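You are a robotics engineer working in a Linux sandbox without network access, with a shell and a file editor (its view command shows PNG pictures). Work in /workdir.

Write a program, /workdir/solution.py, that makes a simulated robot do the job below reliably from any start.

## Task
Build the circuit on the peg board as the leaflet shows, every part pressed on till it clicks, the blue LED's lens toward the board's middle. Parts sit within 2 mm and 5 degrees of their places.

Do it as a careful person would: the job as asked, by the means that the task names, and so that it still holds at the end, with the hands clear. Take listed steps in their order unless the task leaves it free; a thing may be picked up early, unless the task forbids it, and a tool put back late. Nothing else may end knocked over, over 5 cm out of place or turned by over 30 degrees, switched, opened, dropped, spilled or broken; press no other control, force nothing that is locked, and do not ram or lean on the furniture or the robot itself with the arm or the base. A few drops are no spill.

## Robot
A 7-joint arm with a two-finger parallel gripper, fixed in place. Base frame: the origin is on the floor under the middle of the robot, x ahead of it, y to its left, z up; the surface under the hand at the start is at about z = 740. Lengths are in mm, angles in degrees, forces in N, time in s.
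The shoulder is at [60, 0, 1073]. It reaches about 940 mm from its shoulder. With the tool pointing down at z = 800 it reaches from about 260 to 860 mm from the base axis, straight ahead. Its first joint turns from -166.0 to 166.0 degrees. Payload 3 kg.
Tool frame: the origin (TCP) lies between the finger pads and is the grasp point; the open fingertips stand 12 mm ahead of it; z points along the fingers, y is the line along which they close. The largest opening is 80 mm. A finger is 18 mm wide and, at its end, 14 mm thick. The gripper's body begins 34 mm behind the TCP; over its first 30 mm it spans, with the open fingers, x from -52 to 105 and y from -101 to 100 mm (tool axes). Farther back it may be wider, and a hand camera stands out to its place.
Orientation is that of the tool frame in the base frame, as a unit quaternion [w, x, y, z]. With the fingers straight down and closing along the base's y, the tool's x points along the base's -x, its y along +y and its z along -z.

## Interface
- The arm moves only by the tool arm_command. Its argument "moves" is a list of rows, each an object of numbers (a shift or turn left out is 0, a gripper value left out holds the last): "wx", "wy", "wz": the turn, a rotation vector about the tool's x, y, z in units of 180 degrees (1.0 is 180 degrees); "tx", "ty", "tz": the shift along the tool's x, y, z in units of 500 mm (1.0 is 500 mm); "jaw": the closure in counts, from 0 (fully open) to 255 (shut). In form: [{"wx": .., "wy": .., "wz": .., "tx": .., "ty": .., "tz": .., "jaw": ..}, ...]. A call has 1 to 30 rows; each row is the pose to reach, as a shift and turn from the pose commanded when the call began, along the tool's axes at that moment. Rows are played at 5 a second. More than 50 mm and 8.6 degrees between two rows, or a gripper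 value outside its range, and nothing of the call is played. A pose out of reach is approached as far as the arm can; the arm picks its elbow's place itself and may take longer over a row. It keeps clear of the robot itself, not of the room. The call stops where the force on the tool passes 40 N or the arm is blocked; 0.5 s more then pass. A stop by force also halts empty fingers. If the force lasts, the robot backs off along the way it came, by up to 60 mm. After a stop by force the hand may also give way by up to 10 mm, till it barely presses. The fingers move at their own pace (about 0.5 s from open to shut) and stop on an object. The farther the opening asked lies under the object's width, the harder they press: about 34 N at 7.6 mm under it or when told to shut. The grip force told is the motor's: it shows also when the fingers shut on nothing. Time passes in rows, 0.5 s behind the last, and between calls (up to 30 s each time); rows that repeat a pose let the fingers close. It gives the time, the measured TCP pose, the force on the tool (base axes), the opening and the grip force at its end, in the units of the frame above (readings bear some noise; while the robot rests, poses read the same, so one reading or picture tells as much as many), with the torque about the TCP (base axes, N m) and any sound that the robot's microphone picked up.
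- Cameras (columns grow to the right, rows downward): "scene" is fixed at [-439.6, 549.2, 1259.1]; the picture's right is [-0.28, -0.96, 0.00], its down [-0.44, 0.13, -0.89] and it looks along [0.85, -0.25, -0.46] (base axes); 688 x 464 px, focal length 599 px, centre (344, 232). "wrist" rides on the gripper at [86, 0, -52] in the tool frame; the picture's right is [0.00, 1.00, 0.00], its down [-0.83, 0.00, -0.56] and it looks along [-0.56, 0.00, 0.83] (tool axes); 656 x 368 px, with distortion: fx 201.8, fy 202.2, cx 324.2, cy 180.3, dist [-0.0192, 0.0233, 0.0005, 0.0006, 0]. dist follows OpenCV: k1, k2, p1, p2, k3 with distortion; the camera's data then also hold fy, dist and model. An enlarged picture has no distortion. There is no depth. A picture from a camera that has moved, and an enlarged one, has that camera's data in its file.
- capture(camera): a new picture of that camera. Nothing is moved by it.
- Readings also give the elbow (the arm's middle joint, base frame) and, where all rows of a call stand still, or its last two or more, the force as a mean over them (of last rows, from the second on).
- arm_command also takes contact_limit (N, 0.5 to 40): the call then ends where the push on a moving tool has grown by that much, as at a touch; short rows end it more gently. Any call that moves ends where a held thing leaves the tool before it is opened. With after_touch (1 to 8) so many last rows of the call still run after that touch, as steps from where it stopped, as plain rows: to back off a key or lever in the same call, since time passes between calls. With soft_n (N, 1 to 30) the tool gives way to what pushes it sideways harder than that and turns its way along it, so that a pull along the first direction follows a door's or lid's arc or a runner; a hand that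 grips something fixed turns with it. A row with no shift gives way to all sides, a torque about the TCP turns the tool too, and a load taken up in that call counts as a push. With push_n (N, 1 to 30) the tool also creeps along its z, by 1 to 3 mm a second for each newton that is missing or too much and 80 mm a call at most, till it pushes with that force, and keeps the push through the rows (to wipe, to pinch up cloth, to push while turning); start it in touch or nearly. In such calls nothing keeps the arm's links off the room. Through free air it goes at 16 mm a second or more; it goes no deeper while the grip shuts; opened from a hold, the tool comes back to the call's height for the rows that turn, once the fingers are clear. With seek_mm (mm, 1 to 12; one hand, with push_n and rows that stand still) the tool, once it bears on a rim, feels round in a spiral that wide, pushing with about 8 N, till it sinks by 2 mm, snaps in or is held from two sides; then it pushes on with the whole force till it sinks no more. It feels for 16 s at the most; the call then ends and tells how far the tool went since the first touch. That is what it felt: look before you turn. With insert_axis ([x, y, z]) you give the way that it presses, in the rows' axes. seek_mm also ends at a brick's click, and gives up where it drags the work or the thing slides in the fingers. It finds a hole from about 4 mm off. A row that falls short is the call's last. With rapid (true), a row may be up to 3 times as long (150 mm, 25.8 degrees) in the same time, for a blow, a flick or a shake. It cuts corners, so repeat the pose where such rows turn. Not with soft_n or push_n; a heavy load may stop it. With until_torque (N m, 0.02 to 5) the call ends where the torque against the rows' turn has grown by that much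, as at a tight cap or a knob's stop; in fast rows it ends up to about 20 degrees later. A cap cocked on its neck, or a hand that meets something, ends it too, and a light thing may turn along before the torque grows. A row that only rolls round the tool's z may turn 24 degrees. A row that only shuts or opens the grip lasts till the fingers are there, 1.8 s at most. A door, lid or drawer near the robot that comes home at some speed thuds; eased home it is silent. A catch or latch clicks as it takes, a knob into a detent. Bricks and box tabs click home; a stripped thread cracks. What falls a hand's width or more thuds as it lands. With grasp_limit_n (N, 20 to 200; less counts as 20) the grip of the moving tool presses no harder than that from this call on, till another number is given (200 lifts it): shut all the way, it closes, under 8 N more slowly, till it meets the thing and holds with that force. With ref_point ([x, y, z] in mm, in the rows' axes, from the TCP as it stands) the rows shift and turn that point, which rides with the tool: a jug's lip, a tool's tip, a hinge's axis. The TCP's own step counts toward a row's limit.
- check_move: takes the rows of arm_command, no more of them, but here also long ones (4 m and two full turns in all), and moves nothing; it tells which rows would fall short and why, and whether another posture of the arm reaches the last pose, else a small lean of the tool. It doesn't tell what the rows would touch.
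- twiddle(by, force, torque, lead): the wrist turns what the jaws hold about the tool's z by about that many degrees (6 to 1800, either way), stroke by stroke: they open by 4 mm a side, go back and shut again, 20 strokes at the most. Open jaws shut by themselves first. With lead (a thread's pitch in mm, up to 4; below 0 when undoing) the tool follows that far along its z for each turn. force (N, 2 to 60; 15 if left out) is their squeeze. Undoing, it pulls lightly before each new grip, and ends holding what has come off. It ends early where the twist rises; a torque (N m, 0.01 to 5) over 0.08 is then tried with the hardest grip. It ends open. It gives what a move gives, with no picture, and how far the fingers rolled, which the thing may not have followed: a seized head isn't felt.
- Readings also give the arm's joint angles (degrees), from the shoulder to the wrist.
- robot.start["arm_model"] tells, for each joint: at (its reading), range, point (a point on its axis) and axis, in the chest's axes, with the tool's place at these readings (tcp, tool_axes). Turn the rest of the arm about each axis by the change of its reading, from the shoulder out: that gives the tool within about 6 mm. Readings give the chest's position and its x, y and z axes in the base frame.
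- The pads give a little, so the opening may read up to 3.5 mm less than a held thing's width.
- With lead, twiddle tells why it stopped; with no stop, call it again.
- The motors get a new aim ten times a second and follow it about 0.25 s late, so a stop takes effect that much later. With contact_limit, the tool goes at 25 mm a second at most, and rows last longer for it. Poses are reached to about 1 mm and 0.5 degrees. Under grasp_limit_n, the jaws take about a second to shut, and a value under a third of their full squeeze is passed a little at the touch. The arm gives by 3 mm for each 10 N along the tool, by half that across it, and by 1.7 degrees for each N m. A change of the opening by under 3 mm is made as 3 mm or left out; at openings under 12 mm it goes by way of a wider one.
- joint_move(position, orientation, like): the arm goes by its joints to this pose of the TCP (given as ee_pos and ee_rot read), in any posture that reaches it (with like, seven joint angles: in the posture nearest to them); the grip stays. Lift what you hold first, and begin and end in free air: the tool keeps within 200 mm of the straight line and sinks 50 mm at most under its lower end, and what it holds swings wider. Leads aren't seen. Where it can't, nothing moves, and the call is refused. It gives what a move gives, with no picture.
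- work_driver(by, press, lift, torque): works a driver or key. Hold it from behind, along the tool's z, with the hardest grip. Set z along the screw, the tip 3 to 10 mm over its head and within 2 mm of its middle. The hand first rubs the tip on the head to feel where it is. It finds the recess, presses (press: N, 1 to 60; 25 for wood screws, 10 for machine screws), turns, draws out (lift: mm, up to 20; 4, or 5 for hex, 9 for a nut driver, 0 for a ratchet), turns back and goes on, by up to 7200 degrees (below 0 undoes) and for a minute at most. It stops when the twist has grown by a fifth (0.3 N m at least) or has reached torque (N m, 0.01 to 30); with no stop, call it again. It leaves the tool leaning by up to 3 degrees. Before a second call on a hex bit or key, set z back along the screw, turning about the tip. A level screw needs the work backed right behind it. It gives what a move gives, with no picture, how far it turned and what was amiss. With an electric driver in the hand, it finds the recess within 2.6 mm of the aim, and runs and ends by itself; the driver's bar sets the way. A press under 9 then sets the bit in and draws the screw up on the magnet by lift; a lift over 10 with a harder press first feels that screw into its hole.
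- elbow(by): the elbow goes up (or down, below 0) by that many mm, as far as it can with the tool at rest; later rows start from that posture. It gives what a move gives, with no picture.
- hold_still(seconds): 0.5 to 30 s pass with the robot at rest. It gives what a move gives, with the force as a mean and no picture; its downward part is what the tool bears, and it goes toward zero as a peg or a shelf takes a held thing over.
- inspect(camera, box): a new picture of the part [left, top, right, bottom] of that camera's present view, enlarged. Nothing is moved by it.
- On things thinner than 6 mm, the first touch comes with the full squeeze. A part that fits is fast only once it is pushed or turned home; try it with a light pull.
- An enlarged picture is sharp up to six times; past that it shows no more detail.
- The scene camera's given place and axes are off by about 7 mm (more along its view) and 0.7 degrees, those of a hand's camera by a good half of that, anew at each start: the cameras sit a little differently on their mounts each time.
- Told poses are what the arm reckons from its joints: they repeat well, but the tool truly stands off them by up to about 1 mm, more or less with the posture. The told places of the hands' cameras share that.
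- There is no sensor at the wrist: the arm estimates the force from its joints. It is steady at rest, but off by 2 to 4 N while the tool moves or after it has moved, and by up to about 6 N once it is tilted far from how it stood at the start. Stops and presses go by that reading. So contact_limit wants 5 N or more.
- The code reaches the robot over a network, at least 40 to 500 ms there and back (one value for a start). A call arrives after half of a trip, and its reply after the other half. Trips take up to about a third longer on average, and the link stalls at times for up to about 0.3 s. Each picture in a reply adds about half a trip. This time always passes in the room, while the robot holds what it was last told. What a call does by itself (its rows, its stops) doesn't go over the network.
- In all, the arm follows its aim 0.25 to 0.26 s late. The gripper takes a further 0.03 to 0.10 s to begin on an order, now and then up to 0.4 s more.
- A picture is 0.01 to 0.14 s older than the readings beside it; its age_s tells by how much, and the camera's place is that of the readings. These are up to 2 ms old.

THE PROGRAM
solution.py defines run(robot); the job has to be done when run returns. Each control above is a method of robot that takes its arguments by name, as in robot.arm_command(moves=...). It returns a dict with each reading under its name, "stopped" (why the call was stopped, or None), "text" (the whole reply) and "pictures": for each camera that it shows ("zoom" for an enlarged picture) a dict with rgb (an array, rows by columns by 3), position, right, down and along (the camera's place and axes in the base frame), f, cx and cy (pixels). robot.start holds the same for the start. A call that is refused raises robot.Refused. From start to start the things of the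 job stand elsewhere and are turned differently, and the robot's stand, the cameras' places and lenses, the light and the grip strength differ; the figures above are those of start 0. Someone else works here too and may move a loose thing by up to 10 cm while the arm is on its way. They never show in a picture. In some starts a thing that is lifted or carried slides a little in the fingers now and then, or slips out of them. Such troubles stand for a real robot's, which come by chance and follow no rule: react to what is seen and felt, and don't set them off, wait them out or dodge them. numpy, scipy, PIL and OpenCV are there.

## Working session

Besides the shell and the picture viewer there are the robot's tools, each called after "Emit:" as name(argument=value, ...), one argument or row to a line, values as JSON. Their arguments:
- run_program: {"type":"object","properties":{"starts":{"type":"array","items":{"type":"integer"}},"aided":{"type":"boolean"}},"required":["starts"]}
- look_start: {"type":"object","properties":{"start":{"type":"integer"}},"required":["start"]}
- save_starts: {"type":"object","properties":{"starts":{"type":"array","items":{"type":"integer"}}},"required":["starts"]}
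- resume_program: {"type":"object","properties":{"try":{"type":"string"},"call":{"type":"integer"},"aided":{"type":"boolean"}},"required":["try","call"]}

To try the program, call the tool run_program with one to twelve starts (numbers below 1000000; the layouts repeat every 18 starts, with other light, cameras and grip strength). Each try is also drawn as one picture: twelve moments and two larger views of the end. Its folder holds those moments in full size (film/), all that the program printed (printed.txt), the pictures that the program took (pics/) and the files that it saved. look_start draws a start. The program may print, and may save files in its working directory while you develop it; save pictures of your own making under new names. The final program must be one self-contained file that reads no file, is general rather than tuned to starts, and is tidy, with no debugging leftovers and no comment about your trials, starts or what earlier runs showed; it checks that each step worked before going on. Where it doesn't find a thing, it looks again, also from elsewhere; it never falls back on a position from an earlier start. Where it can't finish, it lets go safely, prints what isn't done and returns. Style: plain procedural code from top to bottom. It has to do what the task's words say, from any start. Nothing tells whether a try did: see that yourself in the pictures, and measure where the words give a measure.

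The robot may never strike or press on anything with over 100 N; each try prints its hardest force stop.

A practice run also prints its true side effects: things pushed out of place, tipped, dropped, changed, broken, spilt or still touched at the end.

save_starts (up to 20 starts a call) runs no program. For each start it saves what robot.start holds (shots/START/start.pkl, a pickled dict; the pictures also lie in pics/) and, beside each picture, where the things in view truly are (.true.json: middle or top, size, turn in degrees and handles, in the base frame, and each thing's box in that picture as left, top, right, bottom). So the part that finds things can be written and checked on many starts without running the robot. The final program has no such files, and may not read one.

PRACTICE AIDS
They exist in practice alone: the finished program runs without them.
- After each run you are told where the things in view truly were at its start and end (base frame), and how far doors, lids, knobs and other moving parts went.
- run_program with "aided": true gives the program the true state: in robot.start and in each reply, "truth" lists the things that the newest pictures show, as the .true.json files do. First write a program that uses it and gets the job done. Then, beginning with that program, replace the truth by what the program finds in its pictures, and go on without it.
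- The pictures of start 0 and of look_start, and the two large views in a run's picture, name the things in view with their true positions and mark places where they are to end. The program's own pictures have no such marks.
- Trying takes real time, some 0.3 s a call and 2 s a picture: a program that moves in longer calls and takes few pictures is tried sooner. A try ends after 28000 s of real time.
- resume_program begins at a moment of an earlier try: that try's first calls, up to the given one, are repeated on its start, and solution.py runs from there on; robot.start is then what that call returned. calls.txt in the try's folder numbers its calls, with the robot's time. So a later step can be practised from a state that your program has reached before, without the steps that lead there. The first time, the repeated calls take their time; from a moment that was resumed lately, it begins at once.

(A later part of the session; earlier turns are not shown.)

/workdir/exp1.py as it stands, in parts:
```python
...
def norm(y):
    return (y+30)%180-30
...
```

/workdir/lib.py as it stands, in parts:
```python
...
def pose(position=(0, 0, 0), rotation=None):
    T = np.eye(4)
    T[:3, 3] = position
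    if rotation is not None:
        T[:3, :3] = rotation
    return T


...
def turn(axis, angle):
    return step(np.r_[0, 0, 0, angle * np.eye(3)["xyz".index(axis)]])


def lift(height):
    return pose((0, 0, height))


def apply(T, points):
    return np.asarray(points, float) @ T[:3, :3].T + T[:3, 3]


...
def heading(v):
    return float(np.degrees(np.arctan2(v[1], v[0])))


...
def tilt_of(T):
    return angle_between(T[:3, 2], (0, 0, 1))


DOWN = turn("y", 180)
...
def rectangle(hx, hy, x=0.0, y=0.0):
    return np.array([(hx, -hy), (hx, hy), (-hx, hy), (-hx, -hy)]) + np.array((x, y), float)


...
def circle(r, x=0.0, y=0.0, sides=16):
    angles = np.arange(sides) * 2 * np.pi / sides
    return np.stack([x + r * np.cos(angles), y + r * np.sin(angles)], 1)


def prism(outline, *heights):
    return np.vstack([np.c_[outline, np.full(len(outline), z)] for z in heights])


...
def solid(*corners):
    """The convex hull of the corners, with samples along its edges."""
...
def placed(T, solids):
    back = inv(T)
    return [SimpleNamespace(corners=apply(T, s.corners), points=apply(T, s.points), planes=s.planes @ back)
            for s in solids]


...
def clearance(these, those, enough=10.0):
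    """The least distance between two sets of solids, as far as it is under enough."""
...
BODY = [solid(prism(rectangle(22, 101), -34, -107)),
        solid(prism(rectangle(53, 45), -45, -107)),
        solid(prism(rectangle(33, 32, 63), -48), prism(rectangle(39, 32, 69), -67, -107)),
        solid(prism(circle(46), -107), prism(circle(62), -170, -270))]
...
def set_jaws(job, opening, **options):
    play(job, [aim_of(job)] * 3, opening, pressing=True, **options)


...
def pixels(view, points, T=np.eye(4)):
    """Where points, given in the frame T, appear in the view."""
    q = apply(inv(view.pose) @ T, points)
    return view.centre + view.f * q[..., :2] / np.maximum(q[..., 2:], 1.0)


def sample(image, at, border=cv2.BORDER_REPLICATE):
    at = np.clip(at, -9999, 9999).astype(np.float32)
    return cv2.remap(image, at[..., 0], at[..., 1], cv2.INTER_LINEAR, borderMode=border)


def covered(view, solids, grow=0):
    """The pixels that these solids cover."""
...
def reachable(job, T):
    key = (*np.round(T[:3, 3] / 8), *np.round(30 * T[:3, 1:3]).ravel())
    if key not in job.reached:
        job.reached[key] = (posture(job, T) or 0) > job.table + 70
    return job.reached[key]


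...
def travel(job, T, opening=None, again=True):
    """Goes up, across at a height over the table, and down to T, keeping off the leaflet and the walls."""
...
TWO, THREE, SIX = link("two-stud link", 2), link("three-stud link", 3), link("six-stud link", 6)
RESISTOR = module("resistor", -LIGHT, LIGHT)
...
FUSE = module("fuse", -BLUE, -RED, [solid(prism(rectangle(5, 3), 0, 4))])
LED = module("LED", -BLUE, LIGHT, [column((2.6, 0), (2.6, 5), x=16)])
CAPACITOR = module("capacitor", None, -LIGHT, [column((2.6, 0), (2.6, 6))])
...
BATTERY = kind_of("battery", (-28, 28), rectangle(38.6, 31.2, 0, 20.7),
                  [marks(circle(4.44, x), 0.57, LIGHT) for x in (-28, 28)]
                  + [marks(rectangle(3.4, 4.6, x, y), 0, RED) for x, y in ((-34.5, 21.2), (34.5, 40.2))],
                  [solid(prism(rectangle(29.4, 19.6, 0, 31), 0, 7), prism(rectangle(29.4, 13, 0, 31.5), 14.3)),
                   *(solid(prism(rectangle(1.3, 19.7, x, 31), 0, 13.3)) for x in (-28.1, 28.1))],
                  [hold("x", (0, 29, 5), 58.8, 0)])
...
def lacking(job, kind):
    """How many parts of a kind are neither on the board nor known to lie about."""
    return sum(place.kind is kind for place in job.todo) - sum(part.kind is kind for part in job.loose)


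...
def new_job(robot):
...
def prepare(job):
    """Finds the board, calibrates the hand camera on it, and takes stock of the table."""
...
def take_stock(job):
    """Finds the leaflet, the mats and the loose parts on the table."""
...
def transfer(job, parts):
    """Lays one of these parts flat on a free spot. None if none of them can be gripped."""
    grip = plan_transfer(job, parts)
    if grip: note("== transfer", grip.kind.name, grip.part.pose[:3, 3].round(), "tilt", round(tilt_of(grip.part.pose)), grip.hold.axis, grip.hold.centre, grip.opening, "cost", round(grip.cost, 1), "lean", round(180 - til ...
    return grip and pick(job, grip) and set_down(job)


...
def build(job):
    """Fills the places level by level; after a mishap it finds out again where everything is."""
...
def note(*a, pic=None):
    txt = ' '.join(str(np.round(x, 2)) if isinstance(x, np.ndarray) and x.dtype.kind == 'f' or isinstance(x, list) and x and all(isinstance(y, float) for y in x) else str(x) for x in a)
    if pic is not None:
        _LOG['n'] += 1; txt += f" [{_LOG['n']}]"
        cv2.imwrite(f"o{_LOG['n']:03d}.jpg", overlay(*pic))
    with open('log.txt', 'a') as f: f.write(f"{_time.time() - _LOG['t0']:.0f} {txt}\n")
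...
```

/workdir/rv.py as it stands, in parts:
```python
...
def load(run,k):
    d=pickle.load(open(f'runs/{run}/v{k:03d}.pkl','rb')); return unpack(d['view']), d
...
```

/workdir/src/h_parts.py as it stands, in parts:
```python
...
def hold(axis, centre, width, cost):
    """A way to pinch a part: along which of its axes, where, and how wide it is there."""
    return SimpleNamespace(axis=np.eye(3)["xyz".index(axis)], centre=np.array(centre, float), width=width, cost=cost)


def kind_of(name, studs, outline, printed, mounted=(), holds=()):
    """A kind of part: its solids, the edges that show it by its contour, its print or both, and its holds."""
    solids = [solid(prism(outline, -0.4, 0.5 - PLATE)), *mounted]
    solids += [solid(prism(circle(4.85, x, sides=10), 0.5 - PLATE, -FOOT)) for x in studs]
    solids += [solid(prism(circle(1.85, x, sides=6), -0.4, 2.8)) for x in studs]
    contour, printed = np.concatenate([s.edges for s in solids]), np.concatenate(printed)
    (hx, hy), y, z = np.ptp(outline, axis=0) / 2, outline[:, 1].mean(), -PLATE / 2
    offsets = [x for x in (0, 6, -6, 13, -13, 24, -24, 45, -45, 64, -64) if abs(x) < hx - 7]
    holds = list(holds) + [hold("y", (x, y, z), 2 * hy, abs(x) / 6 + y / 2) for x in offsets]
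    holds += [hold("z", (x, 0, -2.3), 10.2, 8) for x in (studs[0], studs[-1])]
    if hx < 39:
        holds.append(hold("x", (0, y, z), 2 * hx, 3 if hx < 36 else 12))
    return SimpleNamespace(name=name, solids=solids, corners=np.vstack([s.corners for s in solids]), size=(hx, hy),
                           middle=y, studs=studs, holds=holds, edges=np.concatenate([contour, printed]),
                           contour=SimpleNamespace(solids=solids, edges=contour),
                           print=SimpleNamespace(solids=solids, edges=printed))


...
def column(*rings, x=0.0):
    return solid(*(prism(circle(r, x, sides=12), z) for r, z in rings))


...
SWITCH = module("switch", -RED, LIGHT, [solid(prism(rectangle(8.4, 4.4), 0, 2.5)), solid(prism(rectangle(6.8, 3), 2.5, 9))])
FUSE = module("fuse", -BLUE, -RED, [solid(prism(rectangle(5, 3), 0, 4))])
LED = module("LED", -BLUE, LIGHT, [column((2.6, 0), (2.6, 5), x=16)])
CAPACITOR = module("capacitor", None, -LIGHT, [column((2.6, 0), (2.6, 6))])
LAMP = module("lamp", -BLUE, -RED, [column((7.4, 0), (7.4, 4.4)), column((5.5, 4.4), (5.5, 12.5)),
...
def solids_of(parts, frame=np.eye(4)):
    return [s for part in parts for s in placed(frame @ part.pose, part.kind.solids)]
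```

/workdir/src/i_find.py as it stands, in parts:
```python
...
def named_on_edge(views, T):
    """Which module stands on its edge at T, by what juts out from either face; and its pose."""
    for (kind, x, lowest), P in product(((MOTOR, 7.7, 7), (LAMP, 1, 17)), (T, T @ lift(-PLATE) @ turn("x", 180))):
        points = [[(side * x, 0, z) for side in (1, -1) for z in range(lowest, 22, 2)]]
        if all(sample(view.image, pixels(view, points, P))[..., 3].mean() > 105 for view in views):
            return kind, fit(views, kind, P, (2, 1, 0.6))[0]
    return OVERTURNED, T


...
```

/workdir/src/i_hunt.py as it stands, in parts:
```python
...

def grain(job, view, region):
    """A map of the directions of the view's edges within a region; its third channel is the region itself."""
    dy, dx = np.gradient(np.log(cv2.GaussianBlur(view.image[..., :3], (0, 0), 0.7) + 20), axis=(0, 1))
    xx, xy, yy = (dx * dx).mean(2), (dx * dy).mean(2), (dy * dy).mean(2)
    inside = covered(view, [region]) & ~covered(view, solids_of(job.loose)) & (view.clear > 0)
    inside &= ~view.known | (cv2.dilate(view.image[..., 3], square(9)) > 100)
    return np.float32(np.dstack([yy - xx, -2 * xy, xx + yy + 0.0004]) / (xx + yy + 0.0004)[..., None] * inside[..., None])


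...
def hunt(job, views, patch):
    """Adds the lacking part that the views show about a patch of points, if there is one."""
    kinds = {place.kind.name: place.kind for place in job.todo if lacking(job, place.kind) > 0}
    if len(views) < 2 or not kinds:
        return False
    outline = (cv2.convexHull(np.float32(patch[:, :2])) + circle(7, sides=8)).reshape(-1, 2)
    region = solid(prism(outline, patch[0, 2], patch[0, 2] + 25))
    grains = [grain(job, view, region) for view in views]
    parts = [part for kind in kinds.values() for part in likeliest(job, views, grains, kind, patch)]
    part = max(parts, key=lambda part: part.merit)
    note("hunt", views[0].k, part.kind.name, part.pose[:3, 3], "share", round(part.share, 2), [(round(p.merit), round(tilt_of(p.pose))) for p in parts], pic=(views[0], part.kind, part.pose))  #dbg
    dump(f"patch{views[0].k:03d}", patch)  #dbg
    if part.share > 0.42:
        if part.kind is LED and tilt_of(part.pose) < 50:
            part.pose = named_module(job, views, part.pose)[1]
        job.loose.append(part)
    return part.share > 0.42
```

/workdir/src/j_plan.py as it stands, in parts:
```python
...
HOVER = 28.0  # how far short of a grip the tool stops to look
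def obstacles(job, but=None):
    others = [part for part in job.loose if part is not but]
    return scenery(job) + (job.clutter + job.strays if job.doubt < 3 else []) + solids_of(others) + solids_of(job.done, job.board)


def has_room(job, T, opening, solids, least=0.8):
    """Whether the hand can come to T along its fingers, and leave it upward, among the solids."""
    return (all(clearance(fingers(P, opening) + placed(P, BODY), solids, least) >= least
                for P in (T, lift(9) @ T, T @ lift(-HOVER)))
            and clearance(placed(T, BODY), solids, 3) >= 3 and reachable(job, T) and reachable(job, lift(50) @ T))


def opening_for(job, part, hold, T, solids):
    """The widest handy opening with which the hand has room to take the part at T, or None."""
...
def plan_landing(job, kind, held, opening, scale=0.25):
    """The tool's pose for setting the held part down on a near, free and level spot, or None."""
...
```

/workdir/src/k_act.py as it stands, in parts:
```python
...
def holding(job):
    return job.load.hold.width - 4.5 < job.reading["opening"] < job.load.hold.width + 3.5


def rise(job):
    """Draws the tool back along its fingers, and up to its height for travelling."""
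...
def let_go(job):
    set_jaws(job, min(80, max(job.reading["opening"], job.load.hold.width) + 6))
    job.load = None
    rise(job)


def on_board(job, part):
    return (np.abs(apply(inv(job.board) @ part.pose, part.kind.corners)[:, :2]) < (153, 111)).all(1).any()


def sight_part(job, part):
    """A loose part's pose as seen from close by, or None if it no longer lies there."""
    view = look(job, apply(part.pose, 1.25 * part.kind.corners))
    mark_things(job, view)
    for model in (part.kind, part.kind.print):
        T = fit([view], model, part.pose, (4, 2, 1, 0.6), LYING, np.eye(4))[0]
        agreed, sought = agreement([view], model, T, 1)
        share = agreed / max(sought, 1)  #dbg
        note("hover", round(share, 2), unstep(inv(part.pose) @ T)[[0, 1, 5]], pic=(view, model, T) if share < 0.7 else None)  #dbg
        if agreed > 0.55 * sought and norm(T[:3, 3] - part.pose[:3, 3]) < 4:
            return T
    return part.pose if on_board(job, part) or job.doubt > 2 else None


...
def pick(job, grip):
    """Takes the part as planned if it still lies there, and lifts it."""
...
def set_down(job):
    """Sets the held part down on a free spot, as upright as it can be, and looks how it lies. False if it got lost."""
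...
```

View /workdir/view/a.jpg

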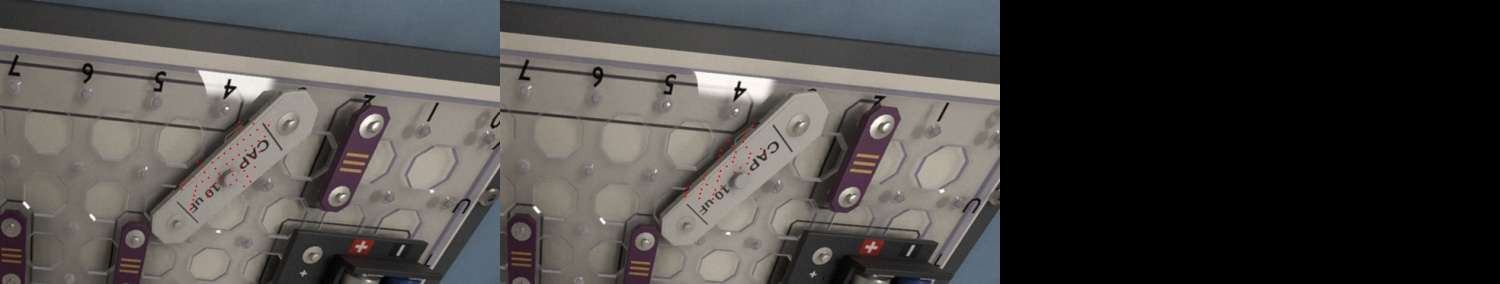

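View /workdir/view/b.jpg

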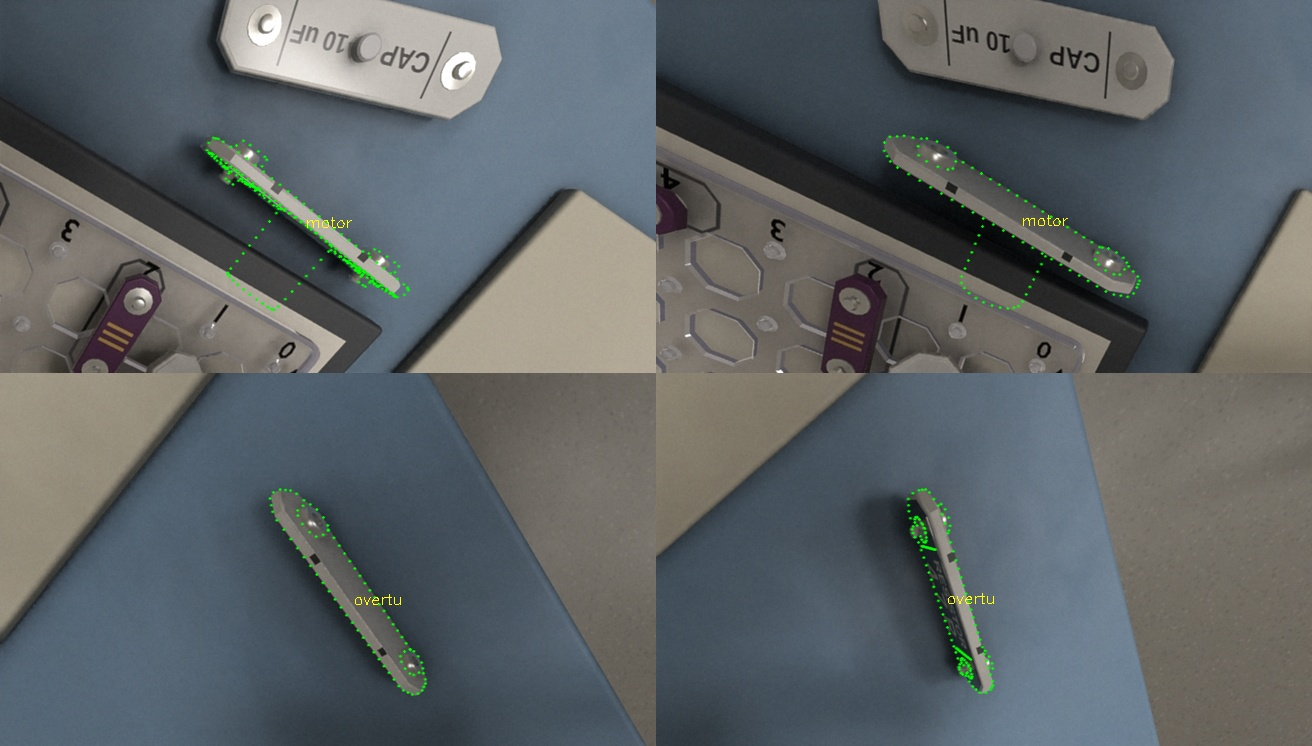

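```bash
cd /workdir && sed -n '/^929 DROPPED/,/RECOVERED/p' runs/026_start30/log.txt | grep -v " board \|unwind" | cut -c1-230 | head -9; sed -n '/^1565 DROPPED/,/went/p' runs/026_start34/log.txt | grep -v " board \|unwind" | cut -c1-200; sed -n '/^990 DROPPED/,/RECOVERED/p' runs/026_start26/log.txt | grep -v " board \|unwind" | cut -c1-200; grep -h "descent" runs/026_start26/log.txt | cut -c1-120
python - <<'EOF'
def sub(path, old, new):
    s=open(path).read(); assert s.count(old)==1, (path, old, s.count(old)); open(path,'w').write(s.replace(old,new))
sub('src/i_hunt.py','''def grain(job, view, region):
    """A map of the directions of the view's edges within a region; its third channel is the region itself."""
''','''def grain(job, view, patch):
    """A map of the directions of the view's edges where a part about the patch may show, and that region itself."""
    outline = cv2.convexHull(np.float32(patch[:, :2]))
    near, far = (covered(view, [solid(prism((outline + circle(r, sides=8)).reshape(-1, 2), patch[0, 2], patch[0, 2] + 25))])
                 for r in (7, 30))
''')
sub('src/i_hunt.py','''    inside = covered(view, [region]) & ~covered(view, solids_of(job.loose)) & (view.clear > 0)
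''','''    inside = (near | far & ~covered(view, solids_of(job.done, job.board), 4)) & ~covered(view, solids_of(job.loose)) & (view.clear > 0)
''')
sub('src/i_hunt.py','''    outline = (cv2.convexHull(np.float32(patch[:, :2])) + circle(7, sides=8)).reshape(-1, 2)
    region = solid(prism(outline, patch[0, 2], patch[0, 2] + 25))
    grains = [grain(job, view, region) for view in views]
''','''    grains = [grain(job, view, patch) for view in views]
''')
sub('src/i_find.py','''sample(view.image, pixels(view, points, P))[..., 3].mean() > 105''','''sample(view.image[..., 3] * view.known, pixels(view, points, P)).mean() > 105''')
sub('src/h_parts.py','''    if hx < 39:
''','''    holds += [hold(axis, (x, 0, 2), 3.7, 16) for axis in "xy" for x in (studs[0], studs[-1]) if hy < 12]
    if hx < 39:
''')
sub('src/h_parts.py','''[solid(prism(rectangle(5, 3), 0, 4))])''','''[solid(prism(rectangle(5, 3), 0, 4))], [hold("y", (0, 0, 3), 6, 8)])''')
sub('src/h_parts.py','''[column((2.6, 0), (2.6, 5), x=16)])''','''[column((2.6, 0), (2.6, 5), x=16)], [hold("y", (16, 0, 3), 5.2, 10)])''')
sub('src/h_parts.py','''[column((2.6, 0), (2.6, 6))])''','''[column((2.6, 0), (2.6, 6))], [hold(axis, (0, 0, 4), 5.2, 6) for axis in "xy"])''')
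sub('src/k_act.py','''    return job.load.hold.width - 4.5 < job.reading''','''    return max(0.8, job.load.hold.width - 4.5) < job.reading''')
sub('src/k_act.py','''    set_jaws(job, min(80, max(job.reading["opening"], job.load.hold.width) + 6))''','''    set_jaws(job, min(80, max(job.reading["opening"], job.load.hold.width) + 6))''')
EOF
./mk.sh; python t39.py 026_start26:137 026_start26:161 026_start29:94 026_start32:130 026_start34:214 | grep "hunt\|all"
```

```text
929 DROPPED capacitor [  3.   -55.31  69.12   1.  ]
936 search 127 ref 124
952 hunt 129 capacitor [282.84 503.87 771.38] share 0.6 [(46, 17), (16, 140), (15, 141), (51, 161), (70, 17), (16, 140), (15, 141), (50, 162)] [2]
958 == transfer capacitor [283. 504. 771.] tilt 17 [0. 1. 0.] [ 6.   0.  -2.1] 26.7 cost 5.4 lean 12
967 elbow [100.  35. -34. 115.  23.  51.  68.] [ 78.  30. -11. 115.   5.  48.  79.]
969 hover 0.4 [-0.24 -0.06  2.03] [3]
969 hover 0.75 [ 0.37 -3.42  0.19]
981 STOP stopped in row 1: the force on the tool passed its limit at 40 N (the  [272.26 510.15 780.33] [ 0.07 -2.47 -2.92] [2.  0.1 4.2] 3 snap
981 gripped 17.5 0.4 [-10.98   0.     7.15]
1565 DROPPED capacitor [ 84.64 -73.78  69.21   1.  ]
1570 search 207 ref 148
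1577 hunt 209 capacitor [448.47 392.9  766.77] share 0.5 [(42, 13), (2, 142), (-8, 136), (37, 165)] [12]
1581 == transfer capacitor [448. 393. 767.] tilt 13 [0. 1. 0.] [ 0.   0.  -2.1] 26.7 cost 5.2 lean 10
1586 elbow [ 75.  33. -32. 116.  31.  48. 101.] [ 71.  32. -28. 117.  28.  47. 103.]
1588 hover 0.34 [ 0.02 -1.99  0.6 ] [13]
1588 hover 0.83 [-0.63  3.35 -0.23]
1597 gripped 14.1 34.7 [-2.99 -0.    9.66]
1597 lift failed None 14.1
1600 went False
990 DROPPED two-stud link [ 75.09 -17.89  69.23   1.  ]
995 search 118 ref 72
1016 hunt 120 two-stud link [442.4  404.56 762.74] share 0.69 [(-129, 3), (-173, 104), (-179, 111), (-129, 171), (56, 17), (27, 38), (26, 38), (48, 170)] [12]
1021 == transfer two-stud link [442. 405. 763.] tilt 17 [0. 1. 0.] [ 0.   0.  -2.1] 22.0 cost 5.2 lean 0
1036 hover 0.57 [ 0.09 -0.37  0.25] [13]
1045 gripped 11.9 37.9 [-1.15 -0.    9.03]
1047 landing [194.56 622.01 752.63] tilt 0 lean 14
1054 set down True stopped in row 5: the force on the tool changed by 12.1 [-2.01  0.82 -7.09] [ 49.  46.  27. 108. -11.  30. -78.]
1066 went True
1073 search 125 ref 72
1104 stock 14 of 14 clutter 0 grounds 3 lacking {}
1104 RECOVERED 1
281 descent failed stopped in row 4: the force on [ 0.77 -1.91 -1.59  0.    0.03  0.1 ] [ 0.77 -1.91 -1.59  0.    0.03  
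426 descent failed None [ 0.34  0.33 -1.79 -0.06 -0.12 -0.05] [ 0.95  0.71 -4.57 -0.41  0.26  0.04] [  71.   73.   12.  
1337 descent failed stopped in row 4: the force on [-0.33 -0.56 -4.21 -0.36 -0.26 -0.14] [-0.33 -0.56 -4.21 -0.36 -0.26 
1365 descent failed stopped in row 3: the force on [ 0.45  1.04 -4.31 -0.08 -0.14  0.01] [ 0.45  1.04 -4.31 -0.08 -0.14 
1393 descent failed stopped in row 4: the force on [ 0.22 -0.88 -3.25 -0.28 -0.01  0.12] [ 0.22 -0.88 -3.25 -0.28 -0.01 
1433 descent failed stopped in row 4: the force on [-0.31 -0.47 -3.87  0.19 -0.12 -0.05] [-0.31 -0.47 -3.87  0.19 -0.12 
hunt 137 capacitor [362.5  410.44 762.63] share 0.53 [(49, 10), (3, 143), (0, 143), (32, 171)]
 without tall (array([0., 1., 0.]), array([0., 0., 4.]), np.float64(7.4))
 all (array([0., 1., 0.]), array([0., 0., 4.]), np.float64(7.4))
hunt 161 capacitor [362.23 410.39 762.55] share 0.53 [(50, 9), (-1, 143), (-11, 135), (31, 170)]
 without tall (array([0., 1., 0.]), array([0., 0., 4.]), np.float64(7.4))
 all (array([0., 1., 0.]), array([0., 0., 4.]), np.float64(7.4))
hunt 94 capacitor [239.64 526.68 766.33] share 0.61 [(-20, 52), (-6, 74), (0, 78), (-5, 175), (72, 26), (42, 37), (44, 37), (46, 146)]
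 without tall (array([1., 0., 0.]), array([0., 0., 4.]), np.float64(8.5))
 all (array([1., 0., 0.]), array([0., 0., 4.]), np.float64(8.5))
hunt 130 capacitor [389.25 559.02 763.69] share 0.55 [(0, 5), (-6, 76), (-3, 109), (11, 165), (56, 5), (-4, 143), (6, 142), (38, 174)]
 without tall (array([1., 0., 0.]), array([0., 0., 4.]), np.float64(8.1))
 all (array([1., 0., 0.]), array([0., 0., 4.]), np.float64(8.1))
hunt 214 capacitor [451.38 394.19 764.56] share 0.55 [(57, 10), (3, 125), (7, 143), (49, 167)]
 without tall (array([1., 0., 0.]), array([0., 0., 4.]), np.float64(7.6))
 all (array([1., 0., 0.]), array([0., 0., 4.]), np.float64(7.6))
```

```bash
cd /workdir && python - <<'EOF'
def sub(path, old, new):
    s=open(path).read(); assert s.count(old)==1, (path, old, s.count(old)); open(path,'w').write(s.replace(old,new))
sub('src/k_act.py','''norm(T[:3, 3] - part.pose[:3, 3]) < 4:''','''norm(T[:3, 3] - part.pose[:3, 3]) < (1.5 if on_board(job, part) else 4):''')
sub('src/j_plan.py','''and reachable(job, T) and reachable(job, lift(50) @ T))''','''
            and all(reachable(job, P) for P in (T, lift(50) @ T, T @ lift(-HOVER))))''')
s=open('src/j_plan.py').read().replace('>= 3 \n','>= 3\n'); open('src/j_plan.py','w').write(s)
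EOF
sed -n '/^def has_room/,/^def opening_for/p' src/j_plan.py; grep -n "transfer motor" -A4 runs/024_start24/log.txt | grep -v " board \|unwind" | cut -c1-260 | head -24
cat > exp16.py <<'EOF'


# top grips, then parts are thrown about so that they lie on edge or on their backs, then the usual build
def run(robot):
    job = new_job(robot)
    prepare(job)
    rng = np.random.default_rng(int(abs(robot.start['pictures']['scene']['position'][0]) * 1000))
    for kind, width in ((RESISTOR, 3.7), (CAPACITOR, 5.2), (THREE, 3.7), (FUSE, 6), (LED, 5.2)):
        parts = [p for p in job.loose if p.kind is kind and tilt_of(p.pose) < 30]
        holds, kind.holds = kind.holds, [h for h in kind.holds if h.width == width]
        note('TOPGRIP', kind.name, transfer(job, parts) if parts else 'none'); kind.holds = holds
        if lacking(job, kind): take_stock(job)
    thrown = 0
    for part in sorted(job.loose, key=lambda p: rng.random()):
        ends = [h for h in part.kind.holds if h.axis[0] and h.width > 30]
        if not ends or part.kind is BATTERY or tilt_of(part.pose) > 8 or thrown >= 5: continue
        h = ends[0]; grip = None
        for side, lean in product((0, 180), (38, 30, -27)):
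            T = pose(apply(part.pose, h.centre)) @ turn('z', heading(part.pose[:3, 0]) - 90 + side) @ DOWN @ turn('y', lean) @ lift(-12)
            opening = opening_for(job, part, h, T, obstacles(job, part))
            if opening: grip = SimpleNamespace(part=part, kind=part.kind, hold=h, tool=T, opening=opening); break
        if not grip: continue
        if not pick(job, grip): take_stock(job); continue
        spot = plan_landing(job, part.kind, grip.held, 80)
        for twist in sorted(range(0, 360, 20), key=lambda a: rng.random()):
            T = pose((*spot[:2, 3], job.table + rng.uniform(60, 75))) @ turn('z', twist) @ DOWN @ turn('y', -np.sign(lean) * rng.uniform(45, 65))
            if reachable(job, T) and clearance(placed(T, BODY), obstacles(job)) > 5: break
        else:
            set_down(job); continue
        travel(job, T); set_jaws(job, 80); job.load = None; rise(job); thrown += 1
        note('THROWN', part.kind.name, T[:3, 3].round(), round(tilt_of(T @ grip.held)))
        take_stock(job)
    note('LOOSE', [(p.kind.name, round(tilt_of(p.pose))) for p in job.loose if tilt_of(p.pose) > 30])
    build(job)
    note('TODO', [p.name for p in job.todo])
EOF
./mk.sh exp16.py; python -c "import solution"
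```

```text
def has_room(job, T, opening, solids, least=0.8):
    """Whether the hand can come to T along its fingers, and leave it upward, among the solids."""
    return (all(clearance(fingers(P, opening) + placed(P, BODY), solids, least) >= least
                for P in (T, lift(9) @ T, T @ lift(-HOVER)))
            and clearance(placed(T, BODY), solids, 3) >= 3
            and all(reachable(job, P) for P in (T, lift(50) @ T, T @ lift(-HOVER))))


def opening_for(job, part, hold, T, solids):
178:852 == transfer motor [734. 260. 758.] tilt 93 [1. 0. 0.] [ 0.  0. 17.] 28.8 cost 9.6 lean 20
179-857 travel None [760.27 251.35 823.4 ] for [763.19 252.63 791.97] from [478.14 418.34 951.58] 0 [-13.18   1.32 -28.68  -0.15   0.21   0.2 ] [  15.   77.    5.   28.    5.   92. -151.]
180-859 travel None [758.67 251.25 792.5 ] for [763.19 252.63 791.97] from [760.27 251.35 823.4 ] 0 [-4.06  2.32  0.87  0.26  0.05  0.01] [  15.   80.    8.   28.    3.   89. -151.]
--
203:976 == transfer motor [734. 260. 759.] tilt 93 [1. 0. 0.] [ 0.  0. 12.] 28.8 cost 10.4 lean 20
204-981 travel None [757.34 253.96 800.66] for [759.62 254.55 788.71] from [478.08 418.3  952.22] 0 [ -6.06   1.07 -10.52  -0.01   0.28  -0.29] [  12.   79.   17.   29.   -7.   90. -148.]
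205-983 travel None [757.04 253.16 810.96] for [759.62 254.55 788.71] from [757.34 253.96 800.66] 0 [ -9.69   1.91 -20.16   0.07   0.05   0.29] [  14.   78.   11.   29.   -1.   91. -149.]
--
211:1018 == transfer motor [734. 261. 759.] tilt 92 [1. 0. 0.] [ 0.  0. 12.] 28.8 cost 12.0 lean 20
212-1025 hover 0.9 [-0.04 -0.06 -0.03]
213-1028 descent failed None [ -1.18   1.13 -13.83   0.19  -0.16  -0.07] [-2.55  2.6   0.42  0.2   0.07 -0.14] [  14.   82.   13.   26.   -2.   90. -149.]
--
241:1168 == transfer motor [734. 261. 760.] tilt 93 [1. 0. 0.] [ 0.  0. 12.] 28.8 cost 14.5 lean 20
242-1174 travel None [757.06 253.71 822.86] for [759.57 255.01 789.23] from [478.3  417.98 952.02] 0 [-13.54   1.84 -30.86   0.06  -0.06   0.18] [  11.   78.   24.   28.  -13.   93. -146.]
243-1177 travel None [758.36 254.51 823.06] for [759.57 255.01 789.23] from [757.06 253.71 822.86] 0 [-12.58   0.78 -31.43  -0.09   0.43  -0.28] [  13.   80.   19.   24.   -9.   94. -148.]
--
251:1206 == transfer motor [734. 260. 759.] tilt 93 [1. 0. 0.] [ 0.  0. 17.] 28.8 cost 13.3 lean 20
252-1213 travel None [757.97 251.5  822.65] for [764.58 253.55 788.26] from [810.05 227.28 831.98] 40 [-5.51  3.49  2.34  0.09  0.08 -0.09] [  10.   80.   26.   26.  -15.   94. -146.]
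253-1214 travel None [757.87 251.2  823.65] for [764.58 253.55 788.26] from [757.97 251.5  822.65] 0 [-5.88  3.81  1.41 -0.02  0.09 -0.07] [  10.   78.   24.   29.  -14.   92. -146.]
--
261:1245 == transfer motor [734. 260. 759.] tilt 93 [1. 0. 0.] [ 0.  0. 12.] 28.8 cost 16.0 lean 20
262-1255 hover 0.87 [ 0.22 -0.03 -0.03]
263-1258 descent failed None [ -1.2    0.87 -13.69  -0.22  -0.02   0.25] [-2.73  2.08  0.82 -0.14 -0.01  0.48] [  14.   81.   11.   28.   -1.   89. -149.]
--
```

Emit:
run_program(
  starts=[24,31,21,28],
)

```text
start 24: the program ran to its end; ended at 3054 s after 1725 calls; force stops 1, the hardest at 40 N; side effects: none; picture: runs/027_start24/film.png
truly, at the start (base frame, mm): peg board middle [417.0, 444.0, 750.0], turned -45.0 degrees; battery block middle [241.0, 724.0, 757.0], turned 51.0 degrees; six-stud link middle [204.0, 663.0, 751.0], turned -43.0 degrees; six-stud link middle [173.0, 633.0, 751.0], turned -45.0 degrees; three-stud link middle [106.0, 639.0, 751.0], turned -47.0 degrees; three-stud link middle [64.0, 586.0, 751.0], turned 71.0 degrees; three-stud link middle [320.0, 669.0, 751.0], turned -90.0 degrees; two-stud link middle [157.0, 482.0, 751.0], turned -131.0 degrees; two-stud link middle [183.0, 442.0, 745.0], turned -27.0 degrees; two-stud link middle [172.0, 573.0, 751.0], turned -179.0 degrees; two-stud link middle [297.0, 591.0, 746.0], turned 49.0 degrees; slide switch module middle [654.0, 157.0, 751.0], turned -29.0 degrees; fuse module middle [582.0, 72.0, 749.0], turned -38.0 degrees; resistor module middle [456.0, 199.0, 749.0], turned -47.0 degrees; resistor module middle [599.0, 141.0, 751.0], turned -43.0 degrees; resistor module middle [602.0, 293.0, 751.0], turned -43.0 degrees
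truly, at the end (base frame, mm): peg board middle [417.0, 444.0, 750.0], turned -45.0 degrees; battery block middle [354.0, 508.0, 768.0], turned 45.0 degrees; six-stud link middle [397.0, 345.0, 762.0], turned -45.0 degrees; six-stud link middle [516.0, 463.0, 762.0], turned -45.0 degrees; three-stud link middle [506.0, 354.0, 762.0], turned -135.0 degrees; three-stud link middle [427.0, 434.0, 762.0], turned 45.0 degrees; three-stud link middle [467.0, 394.0, 762.0], turned -135.0 degrees; two-stud link middle [418.0, 543.0, 762.0], turned -135.0 degrees; two-stud link middle [318.0, 444.0, 762.0], turned 45.0 degrees; two-stud link middle [145.0, 563.0, 753.0], turned 89.0 degrees; two-stud link middle [398.0, 523.0, 770.0], turned 45.0 degrees; slide switch module middle [447.0, 533.0, 770.0], turned -45.0 degrees; fuse module middle [328.0, 414.0, 770.0], turned -45.0 degrees; resistor module middle [507.0, 434.0, 770.0], turned -135.0 degrees; resistor module middle [467.0, 473.0, 770.0], turned 45.0 degrees; resistor module middle [467.0, 315.0, 770.0], turned -135.0 degrees

start 31: the program ran to its end; ended at 1839 s after 1262 calls; force stops 0; side effects: cb lamp on the floor; picture: runs/027_start31/film.png
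truly, at the start (base frame, mm): peg board middle [470.0, 364.0, 750.0], turned -45.0 degrees; battery block middle [293.0, 725.0, 757.0], turned -112.0 degrees; six-stud link middle [279.0, 598.0, 751.0], turned -44.0 degrees; six-stud link middle [248.0, 568.0, 751.0], turned -46.0 degrees; three-stud link middle [220.0, 406.0, 751.0], turned 57.0 degrees; three-stud link middle [353.0, 485.0, 745.0], turned 50.0 degrees; three-stud link middle [137.0, 563.0, 751.0], turned 144.0 degrees; two-stud link middle [377.0, 551.0, 751.0], turned -20.0 degrees; two-stud link middle [217.0, 479.0, 751.0], turned 35.0 degrees; two-stud link middle [175.0, 491.0, 751.0], turned 29.0 degrees; two-stud link middle [329.0, 615.0, 751.0], turned -4.0 degrees; slide switch module middle [710.0, 103.0, 751.0], turned -44.0 degrees; fuse module middle [602.0, 31.0, 749.0], turned -170.0 degrees; resistor module middle [479.0, 143.0, 748.0], turned 131.0 degrees; resistor module middle [672.0, 66.0, 751.0], turned -41.0 degrees; resistor module middle [799.0, 219.0, 748.0], turned -42.0 degrees
truly, at the end (base frame, mm): peg board middle [470.0, 364.0, 750.0], turned -45.0 degrees; battery block middle [406.0, 428.0, 768.0], turned 45.0 degrees; six-stud link middle [569.0, 384.0, 762.0], turned -45.0 degrees; six-stud link middle [451.0, 265.0, 762.0], turned -45.0 degrees; three-stud link middle [480.0, 354.0, 762.0], turned -135.0 degrees; three-stud link middle [559.0, 275.0, 762.0], turned 45.0 degrees; three-stud link middle [520.0, 315.0, 762.0], turned -135.0 degrees; two-stud link middle [391.0, 384.0, 770.0], turned 45.0 degrees; two-stud link middle [371.0, 364.0, 762.0], turned 45.0 degrees; two-stud link middle [470.0, 463.0, 762.0], turned 45.0 degrees; two-stud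 link middle [451.0, 444.0, 770.0], turned -135.0 degrees; slide switch module middle [500.0, 453.0, 770.0], turned -45.0 degrees; fuse module middle [381.0, 335.0, 770.0], turned -45.0 degrees; resistor module middle [559.0, 354.0, 770.0], turned 45.0 degrees; resistor module middle [520.0, 394.0, 770.0], turned 45.0 degrees; resistor module middle [520.0, 236.0, 770.0], turned 45.0 degrees

start 21: the program ran to its end; ended at 2863 s after 1792 calls; force stops 1, the hardest at 40 N; side effects: none; picture: runs/027_start21/film.png
truly, at the start (base frame, mm): peg board middle [561.0, 32.0, 750.0], turned -89.0 degrees; battery block middle [634.0, 400.0, 757.0], turned 87.0 degrees; six-stud link middle [576.0, 367.0, 751.0], turned -87.0 degrees; six-stud link middle [526.0, 336.0, 751.0], turned -91.0 degrees; three-stud link middle [484.0, 389.0, 751.0], turned -93.0 degrees; three-stud link middle [504.0, 231.0, 751.0], turned 9.0 degrees; three-stud link middle [441.0, 390.0, 751.0], turned -92.0 degrees; two-stud link middle [432.0, 253.0, 751.0], turned 87.0 degrees; two-stud link middle [398.0, 389.0, 751.0], turned -95.0 degrees; two-stud link middle [399.0, 329.0, 751.0], turned 178.0 degrees; two-stud link middle [429.0, 299.0, 751.0], turned -178.0 degrees; slide switch module middle [550.0, -331.0, 751.0], turned -88.0 degrees; fuse module middle [415.0, -367.0, 749.0], turned -84.0 degrees; resistor module middle [417.0, -168.0, 749.0], turned -14.0 degrees; resistor module middle [501.0, -390.0, 748.0], turned 101.0 degrees; resistor module middle [602.0, -222.0, 751.0], turned -86.0 degrees
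truly, at the end (base frame, mm): peg board middle [561.0, 32.0, 750.0], turned -89.0 degrees; battery block middle [559.0, 122.0, 768.0], turned 0.0 degrees; six-stud link middle [478.0, -26.0, 762.0], turned -89.0 degrees; six-stud link middle [646.0, -23.0, 762.0], turned -89.0 degrees; three-stud link middle [561.0, 18.0, 762.0], turned -179.0 degrees; three-stud link middle [563.0, -94.0, 762.0], turned -179.0 degrees; three-stud link middle [562.0, -38.0, 762.0], turned -179.0 degrees; two-stud link middle [517.0, 101.0, 770.0], turned 1.0 degrees; two-stud link middle [601.0, 103.0, 770.0], turned -179.0 degrees; two-stud link middle [489.0, 101.0, 762.0], turned -179.0 degrees; two-stud link middle [629.0, 103.0, 762.0], turned -179.0 degrees; slide switch module middle [644.0, 75.0, 770.0], turned 91.0 degrees; fuse module middle [476.0, 72.0, 770.0], turned -89.0 degrees; resistor module middle [617.0, 19.0, 770.0], turned 1.0 degrees; resistor module middle [618.0, -37.0, 770.0], turned 1.0 degrees; resistor module middle [507.0, -95.0, 770.0], turned -179.0 degrees

start 28: the program ran to its end; ended at 2118 s after 1432 calls; force stops 0; side effects: none; picture: runs/027_start28/film.png
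truly, at the start (base frame, mm): peg board middle [412.0, 384.0, 750.0], turned -46.0 degrees; battery block middle [317.0, 608.0, 757.0], turned 20.0 degrees; six-stud link middle [233.0, 712.0, 751.0], turned 110.0 degrees; six-stud link middle [173.0, 562.0, 751.0], turned -45.0 degrees; three-stud link middle [172.0, 677.0, 751.0], turned 136.0 degrees; three-stud link middle [223.0, 459.0, 751.0], turned 50.0 degrees; three-stud link middle [76.0, 538.0, 751.0], turned -46.0 degrees; two-stud link middle [122.0, 478.0, 751.0], turned 130.0 degrees; two-stud link middle [24.0, 528.0, 751.0], turned -97.0 degrees; two-stud link middle [117.0, 436.0, 751.0], turned -49.0 degrees; two-stud link middle [165.0, 398.0, 749.0], turned -59.0 degrees; slide switch module middle [628.0, 123.0, 751.0], turned -44.0 degrees; fuse module middle [559.0, 2.0, 749.0], turned -4.0 degrees; resistor module middle [468.0, 122.0, 751.0], turned -72.0 degrees; resistor module middle [615.0, 54.0, 749.0], turned 141.0 degrees; resistor module middle [588.0, 237.0, 751.0], turned -42.0 degrees
truly, at the end (base frame, mm): peg board middle [412.0, 384.0, 750.0], turned -46.0 degrees; battery block middle [350.0, 450.0, 768.0], turned 44.0 degrees; six-stud link middle [512.0, 401.0, 762.0], turned 134.0 degrees; six-stud link middle [390.0, 286.0, 762.0], turned -47.0 degrees; three-stud link middle [460.0, 333.0, 762.0], turned -136.0 degrees; three-stud link middle [422.0, 374.0, 762.0], turned 43.0 degrees; three-stud link middle [499.0, 293.0, 762.0], turned 43.0 degrees; two-stud link middle [313.0, 387.0, 762.0], turned -136.0 degrees; two-stud link middle [394.0, 464.0, 770.0], turned -136.0 degrees; two-stud link middle [415.0, 483.0, 762.0], turned -137.0 degrees; two-stud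 link middle [334.0, 406.0, 770.0], turned -136.0 degrees; slide switch module middle [444.0, 472.0, 770.0], turned 134.0 degrees; fuse module middle [322.0, 357.0, 770.0], turned -46.0 degrees; resistor module middle [458.0, 254.0, 770.0], turned 44.0 degrees; resistor module middle [501.0, 372.0, 770.0], turned -137.0 degrees; resistor module middle [462.0, 413.0, 770.0], turned 44.0 degrees
```

```bash
cd /workdir && for d in runs/027_*; do echo == $d; sed -n '1,/LOOSE/p' $d/log.txt | grep -E "TOPGRIP|THROWN|LOOSE|hunt|failed|gripped.* [0-6]\.[0-9] 3|stock" | cut -c1-150; grep TODO $d/log.txt; done
```

```text
== runs/027_start21
181 hunt 31 fuse [877.5  296.85 748.67] share 0.2 [(-69, 53), (-43, 140), (-42, 139), (-37, 156), (-65, 49), (-36, 125), (-30, 116), (-34, 133), (-49,
234 hunt 35 switch [ 673.74 -181.74  755.16] share 0.29 [(-56, 49), (-11, 106), (-16, 106), (-32, 149), (-52, 46), (-27, 91), (-22, 105), (-30, 157), 
279 hunt 37 LED [ 549.48 -222.26  753.7 ] share 0.85 [(48, 6), (90, 37), (100, 37), (88, 176), (165, 4), (82, 37), (80, 37), (88, 176), (147, 4), (84,
398 hunt 57 resistor [588.65 389.21 761.22] share 0.15 [(-123, 65), (-64, 133), (-64, 129), (-66, 130), (-112, 50), (-56, 105), (-43, 98), (-59, 128),
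428 hunt 59 resistor [874.2  295.22 749.21] share 0.21 [(-67, 51), (-44, 142), (-41, 134), (-37, 156), (-53, 53), (-36, 129), (-40, 107), (-35, 131), 
464 hunt 61 resistor [800.63 159.69 748.66] share 0.52 [(-7, 50), (-12, 47), (8, 123), (0, 126), (12, 50), (4, 47), (22, 61), (4, 125), (12, 51), (8, 
502 hunt 63 switch [ 673.7  -181.66  754.73] share 0.28 [(-63, 45), (-12, 105), (-14, 106), (-31, 165), (-51, 46), (-26, 89), (-23, 105), (-35, 125), 
539 hunt 65 fuse [ 415.56 -367.53  751.34] share 0.84 [(50, 6), (89, 37), (99, 37), (88, 174), (161, 4), (87, 37), (83, 37), (88, 176), (146, 3), (91,
540 stock 14 of 20 clutter 5 grounds 3 lacking {'two-stud link': -1, 'switch': 1, 'resistor': 2, 'lamp': 1, 'motor': 1, 'capacitor': 2}
556 TOPGRIP resistor none
659 stock 20 of 20 clutter 0 grounds 3 lacking {}
669 gripped 4.6 36.4 [-0.34 -0.   12.78]
685 TOPGRIP capacitor True
738 lift failed stopped in row 1: the force on the tool passed its limit at 40 N (the readings are from after the stop); the commanded pose is now the
740 TOPGRIP three-stud link False
772 stock 20 of 20 clutter 0 grounds 3 lacking {}
784 gripped 4.9 35.1 [-0.28  0.   13.36]
802 TOPGRIP fuse True
814 gripped 4.1 36.3 [15.76  0.   13.23]
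833 TOPGRIP LED True
859 THROWN resistor [ 589. -238.  810.] 90
908 stock 20 of 20 clutter 0 grounds 3 lacking {'resistor': 1}
933 THROWN capacitor [ 488. -245.  811.] 81
979 stock 20 of 20 clutter 0 grounds 3 lacking {'resistor': 1, 'capacitor': 1}
1006 THROWN three-stud link [485. 520. 812.] 85
1053 stock 20 of 20 clutter 0 grounds 3 lacking {'resistor': 1, 'capacitor': 1}
1084 THROWN capacitor [ 605. -440.  801.] 76
1128 stock 20 of 20 clutter 0 grounds 3 lacking {'resistor': 1, 'capacitor': 2}
1153 THROWN switch [ 568. -314.  810.] 78
1216 stock 20 of 20 clutter 0 grounds 3 lacking {'switch': 1, 'resistor': 1, 'capacitor': 2}
1216 LOOSE [('lamp', 105), ('three-stud link', 157), ('overturned module', 179), ('overturned module', 92), ('overturned module', 179), ('overturned m
3330 TODO []
== runs/027_start24
141 stock 20 of 20 clutter 0 grounds 3 lacking {}
219 gripped 0.0 33.5 [-0.06 28.   12.86]
219 lift failed stopped in row 1: the force on the tool passed its limit at 40 N (the readings are from after the stop); the commanded pose is now the
222 TOPGRIP resistor False
280 stock 20 of 20 clutter 0 grounds 3 lacking {}
308 TOPGRIP capacitor True
376 TOPGRIP three-stud link True
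391 lift failed stopped in row 3: the held thing left the tool; the commanded pose is now the measured one 0.0
393 TOPGRIP fuse False
439 stock 20 of 20 clutter 0 grounds 3 lacking {}
473 TOPGRIP LED True
511 THROWN two-stud link [134. 544. 808.] 81
561 hunt 78 two-stud link [179.12 543.68 750.19] share 0.77 [(26, 22), (47, 143), (46, 143), (66, 162)] [1]
561 stock 20 of 20 clutter 0 grounds 3 lacking {}
586 THROWN capacitor [753. 129. 803.] 81
633 stock 20 of 20 clutter 0 grounds 3 lacking {'capacitor': 1}
657 THROWN resistor [602. 262. 815.] 81
724 hunt 108 two-stud link [179.13 543.83 750.01] share 0.78 [(28, 20), (50, 143), (49, 143), (67, 161), (-70, 59), (-59, 100), (-49, 96), (-50, 138),
725 stock 20 of 20 clutter 0 grounds 3 lacking {'resistor': 1, 'capacitor': 1}
750 THROWN switch [654. 210. 813.] 85
820 hunt 124 two-stud link [179.11 543.66 750.43] share 0.79 [(27, 22), (51, 143), (50, 143), (69, 160), (-96, 61), (-54, 138), (-56, 132), (-52, 121)
841 hunt 126 resistor [656.69 211.42 755.71] share 0.8 [(-1, 43), (75, 135), (73, 135), (74, 135), (26, 43), (29, 43), (29, 43), (76, 135), (43, 45), 
841 stock 20 of 20 clutter 0 grounds 3 lacking {'switch': 1, 'capacitor': 1}
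876 THROWN resistor [607. 151. 804.] 76
946 hunt 142 two-stud link [178.79 543.76 750.11] share 0.8 [(29, 22), (49, 143), (49, 143), (70, 156), (-99, 61), (-55, 138), (-56, 130), (-56, 130),
946 stock 20 of 20 clutter 0 grounds 3 lacking {'switch': 1, 'capacitor': 1}
946 LOOSE [('motor', 94), ('lamp', 98), ('resistor', 135), ('overturned module', 171), ('overturned module', 180), ('two-stud link', 34), ('two-stud l
3381 TODO ['two-stud link T2-U2', 'capacitor R5-R7', 'capacitor T7-T9']
== runs/027_start28
144 stock 20 of 20 clutter 0 grounds 3 lacking {}
221 gripped 1.6 36.5 [ 0.27 28.   12.21]
236 TOPGRIP resistor True
249 gripped 4.5 37.8 [-0.54  0.   12.81]
264 TOPGRIP capacitor True
321 lift failed None 0.0
324 TOPGRIP three-stud link False
354 stock 20 of 20 clutter 0 grounds 3 lacking {}
366 gripped 4.8 36.8 [ 0.5  -0.   12.93]
384 TOPGRIP fuse True
395 gripped 3.9 36.9 [16.03 -0.   12.84]
411 TOPGRIP LED True
437 THROWN two-stud link [163. 491. 804.] 76
472 stock 20 of 20 clutter 0 grounds 3 lacking {}
499 THROWN switch [715.  29. 807.] 83
539 stock 20 of 20 clutter 0 grounds 3 lacking {'switch': 1}
566 THROWN two-stud link [-44. 612. 802.] 97
613 stock 20 of 20 clutter 0 grounds 3 lacking {'switch': 1}
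632 THROWN two-stud link [138. 469. 814.] 78
675 stock 20 of 20 clutter 0 grounds 3 lacking {'switch': 1}
701 THROWN resistor [620. 138. 805.] 82
749 stock 20 of 20 clutter 0 grounds 3 lacking {'switch': 1, 'resistor': 1}
749 LOOSE [('motor', 91), ('lamp', 101), ('overturned module', 167), ('overturned module', 135)]
2387 TODO []
== runs/027_start31
143 stock 20 of 20 clutter 0 grounds 3 lacking {}
234 gripped 0.0 33.2 [-0.09 28.   12.9 ]
234 lift failed None 0.0
237 TOPGRIP resistor False
279 stock 20 of 20 clutter 0 grounds 3 lacking {}
309 TOPGRIP capacitor True
346 TOPGRIP three-stud link False
380 stock 20 of 20 clutter 0 grounds 3 lacking {}
407 TOPGRIP fuse True
432 TOPGRIP LED True
460 THROWN two-stud link [ 53. 644. 813.] 84
489 stock 20 of 20 clutter 0 grounds 3 lacking {}
510 THROWN two-stud link [146. 716. 812.] 76
544 stock 20 of 20 clutter 0 grounds 3 lacking {}
566 THROWN switch [727. 130. 809.] 90
611 hunt 94 switch [727.93 138.29 758.87] share 0.5 [(-49, 53), (44, 91), (37, 91), (-16, 127)] [1]
611 stock 20 of 20 clutter 0 grounds 3 lacking {}
626 THROWN resistor [667.  75. 808.] 78
664 stock 20 of 20 clutter 0 grounds 3 lacking {}
693 THROWN fuse [693. -74. 801.] 80
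732 stock 20 of 20 clutter 0 grounds 3 lacking {}
732 LOOSE [('motor', 101), ('three-stud link', 158), ('lamp', 92), ('switch', 91)]
2068 TODO ['lamp T7-V7', 'capacitor R5-R7', 'capacitor T7-T9']
```

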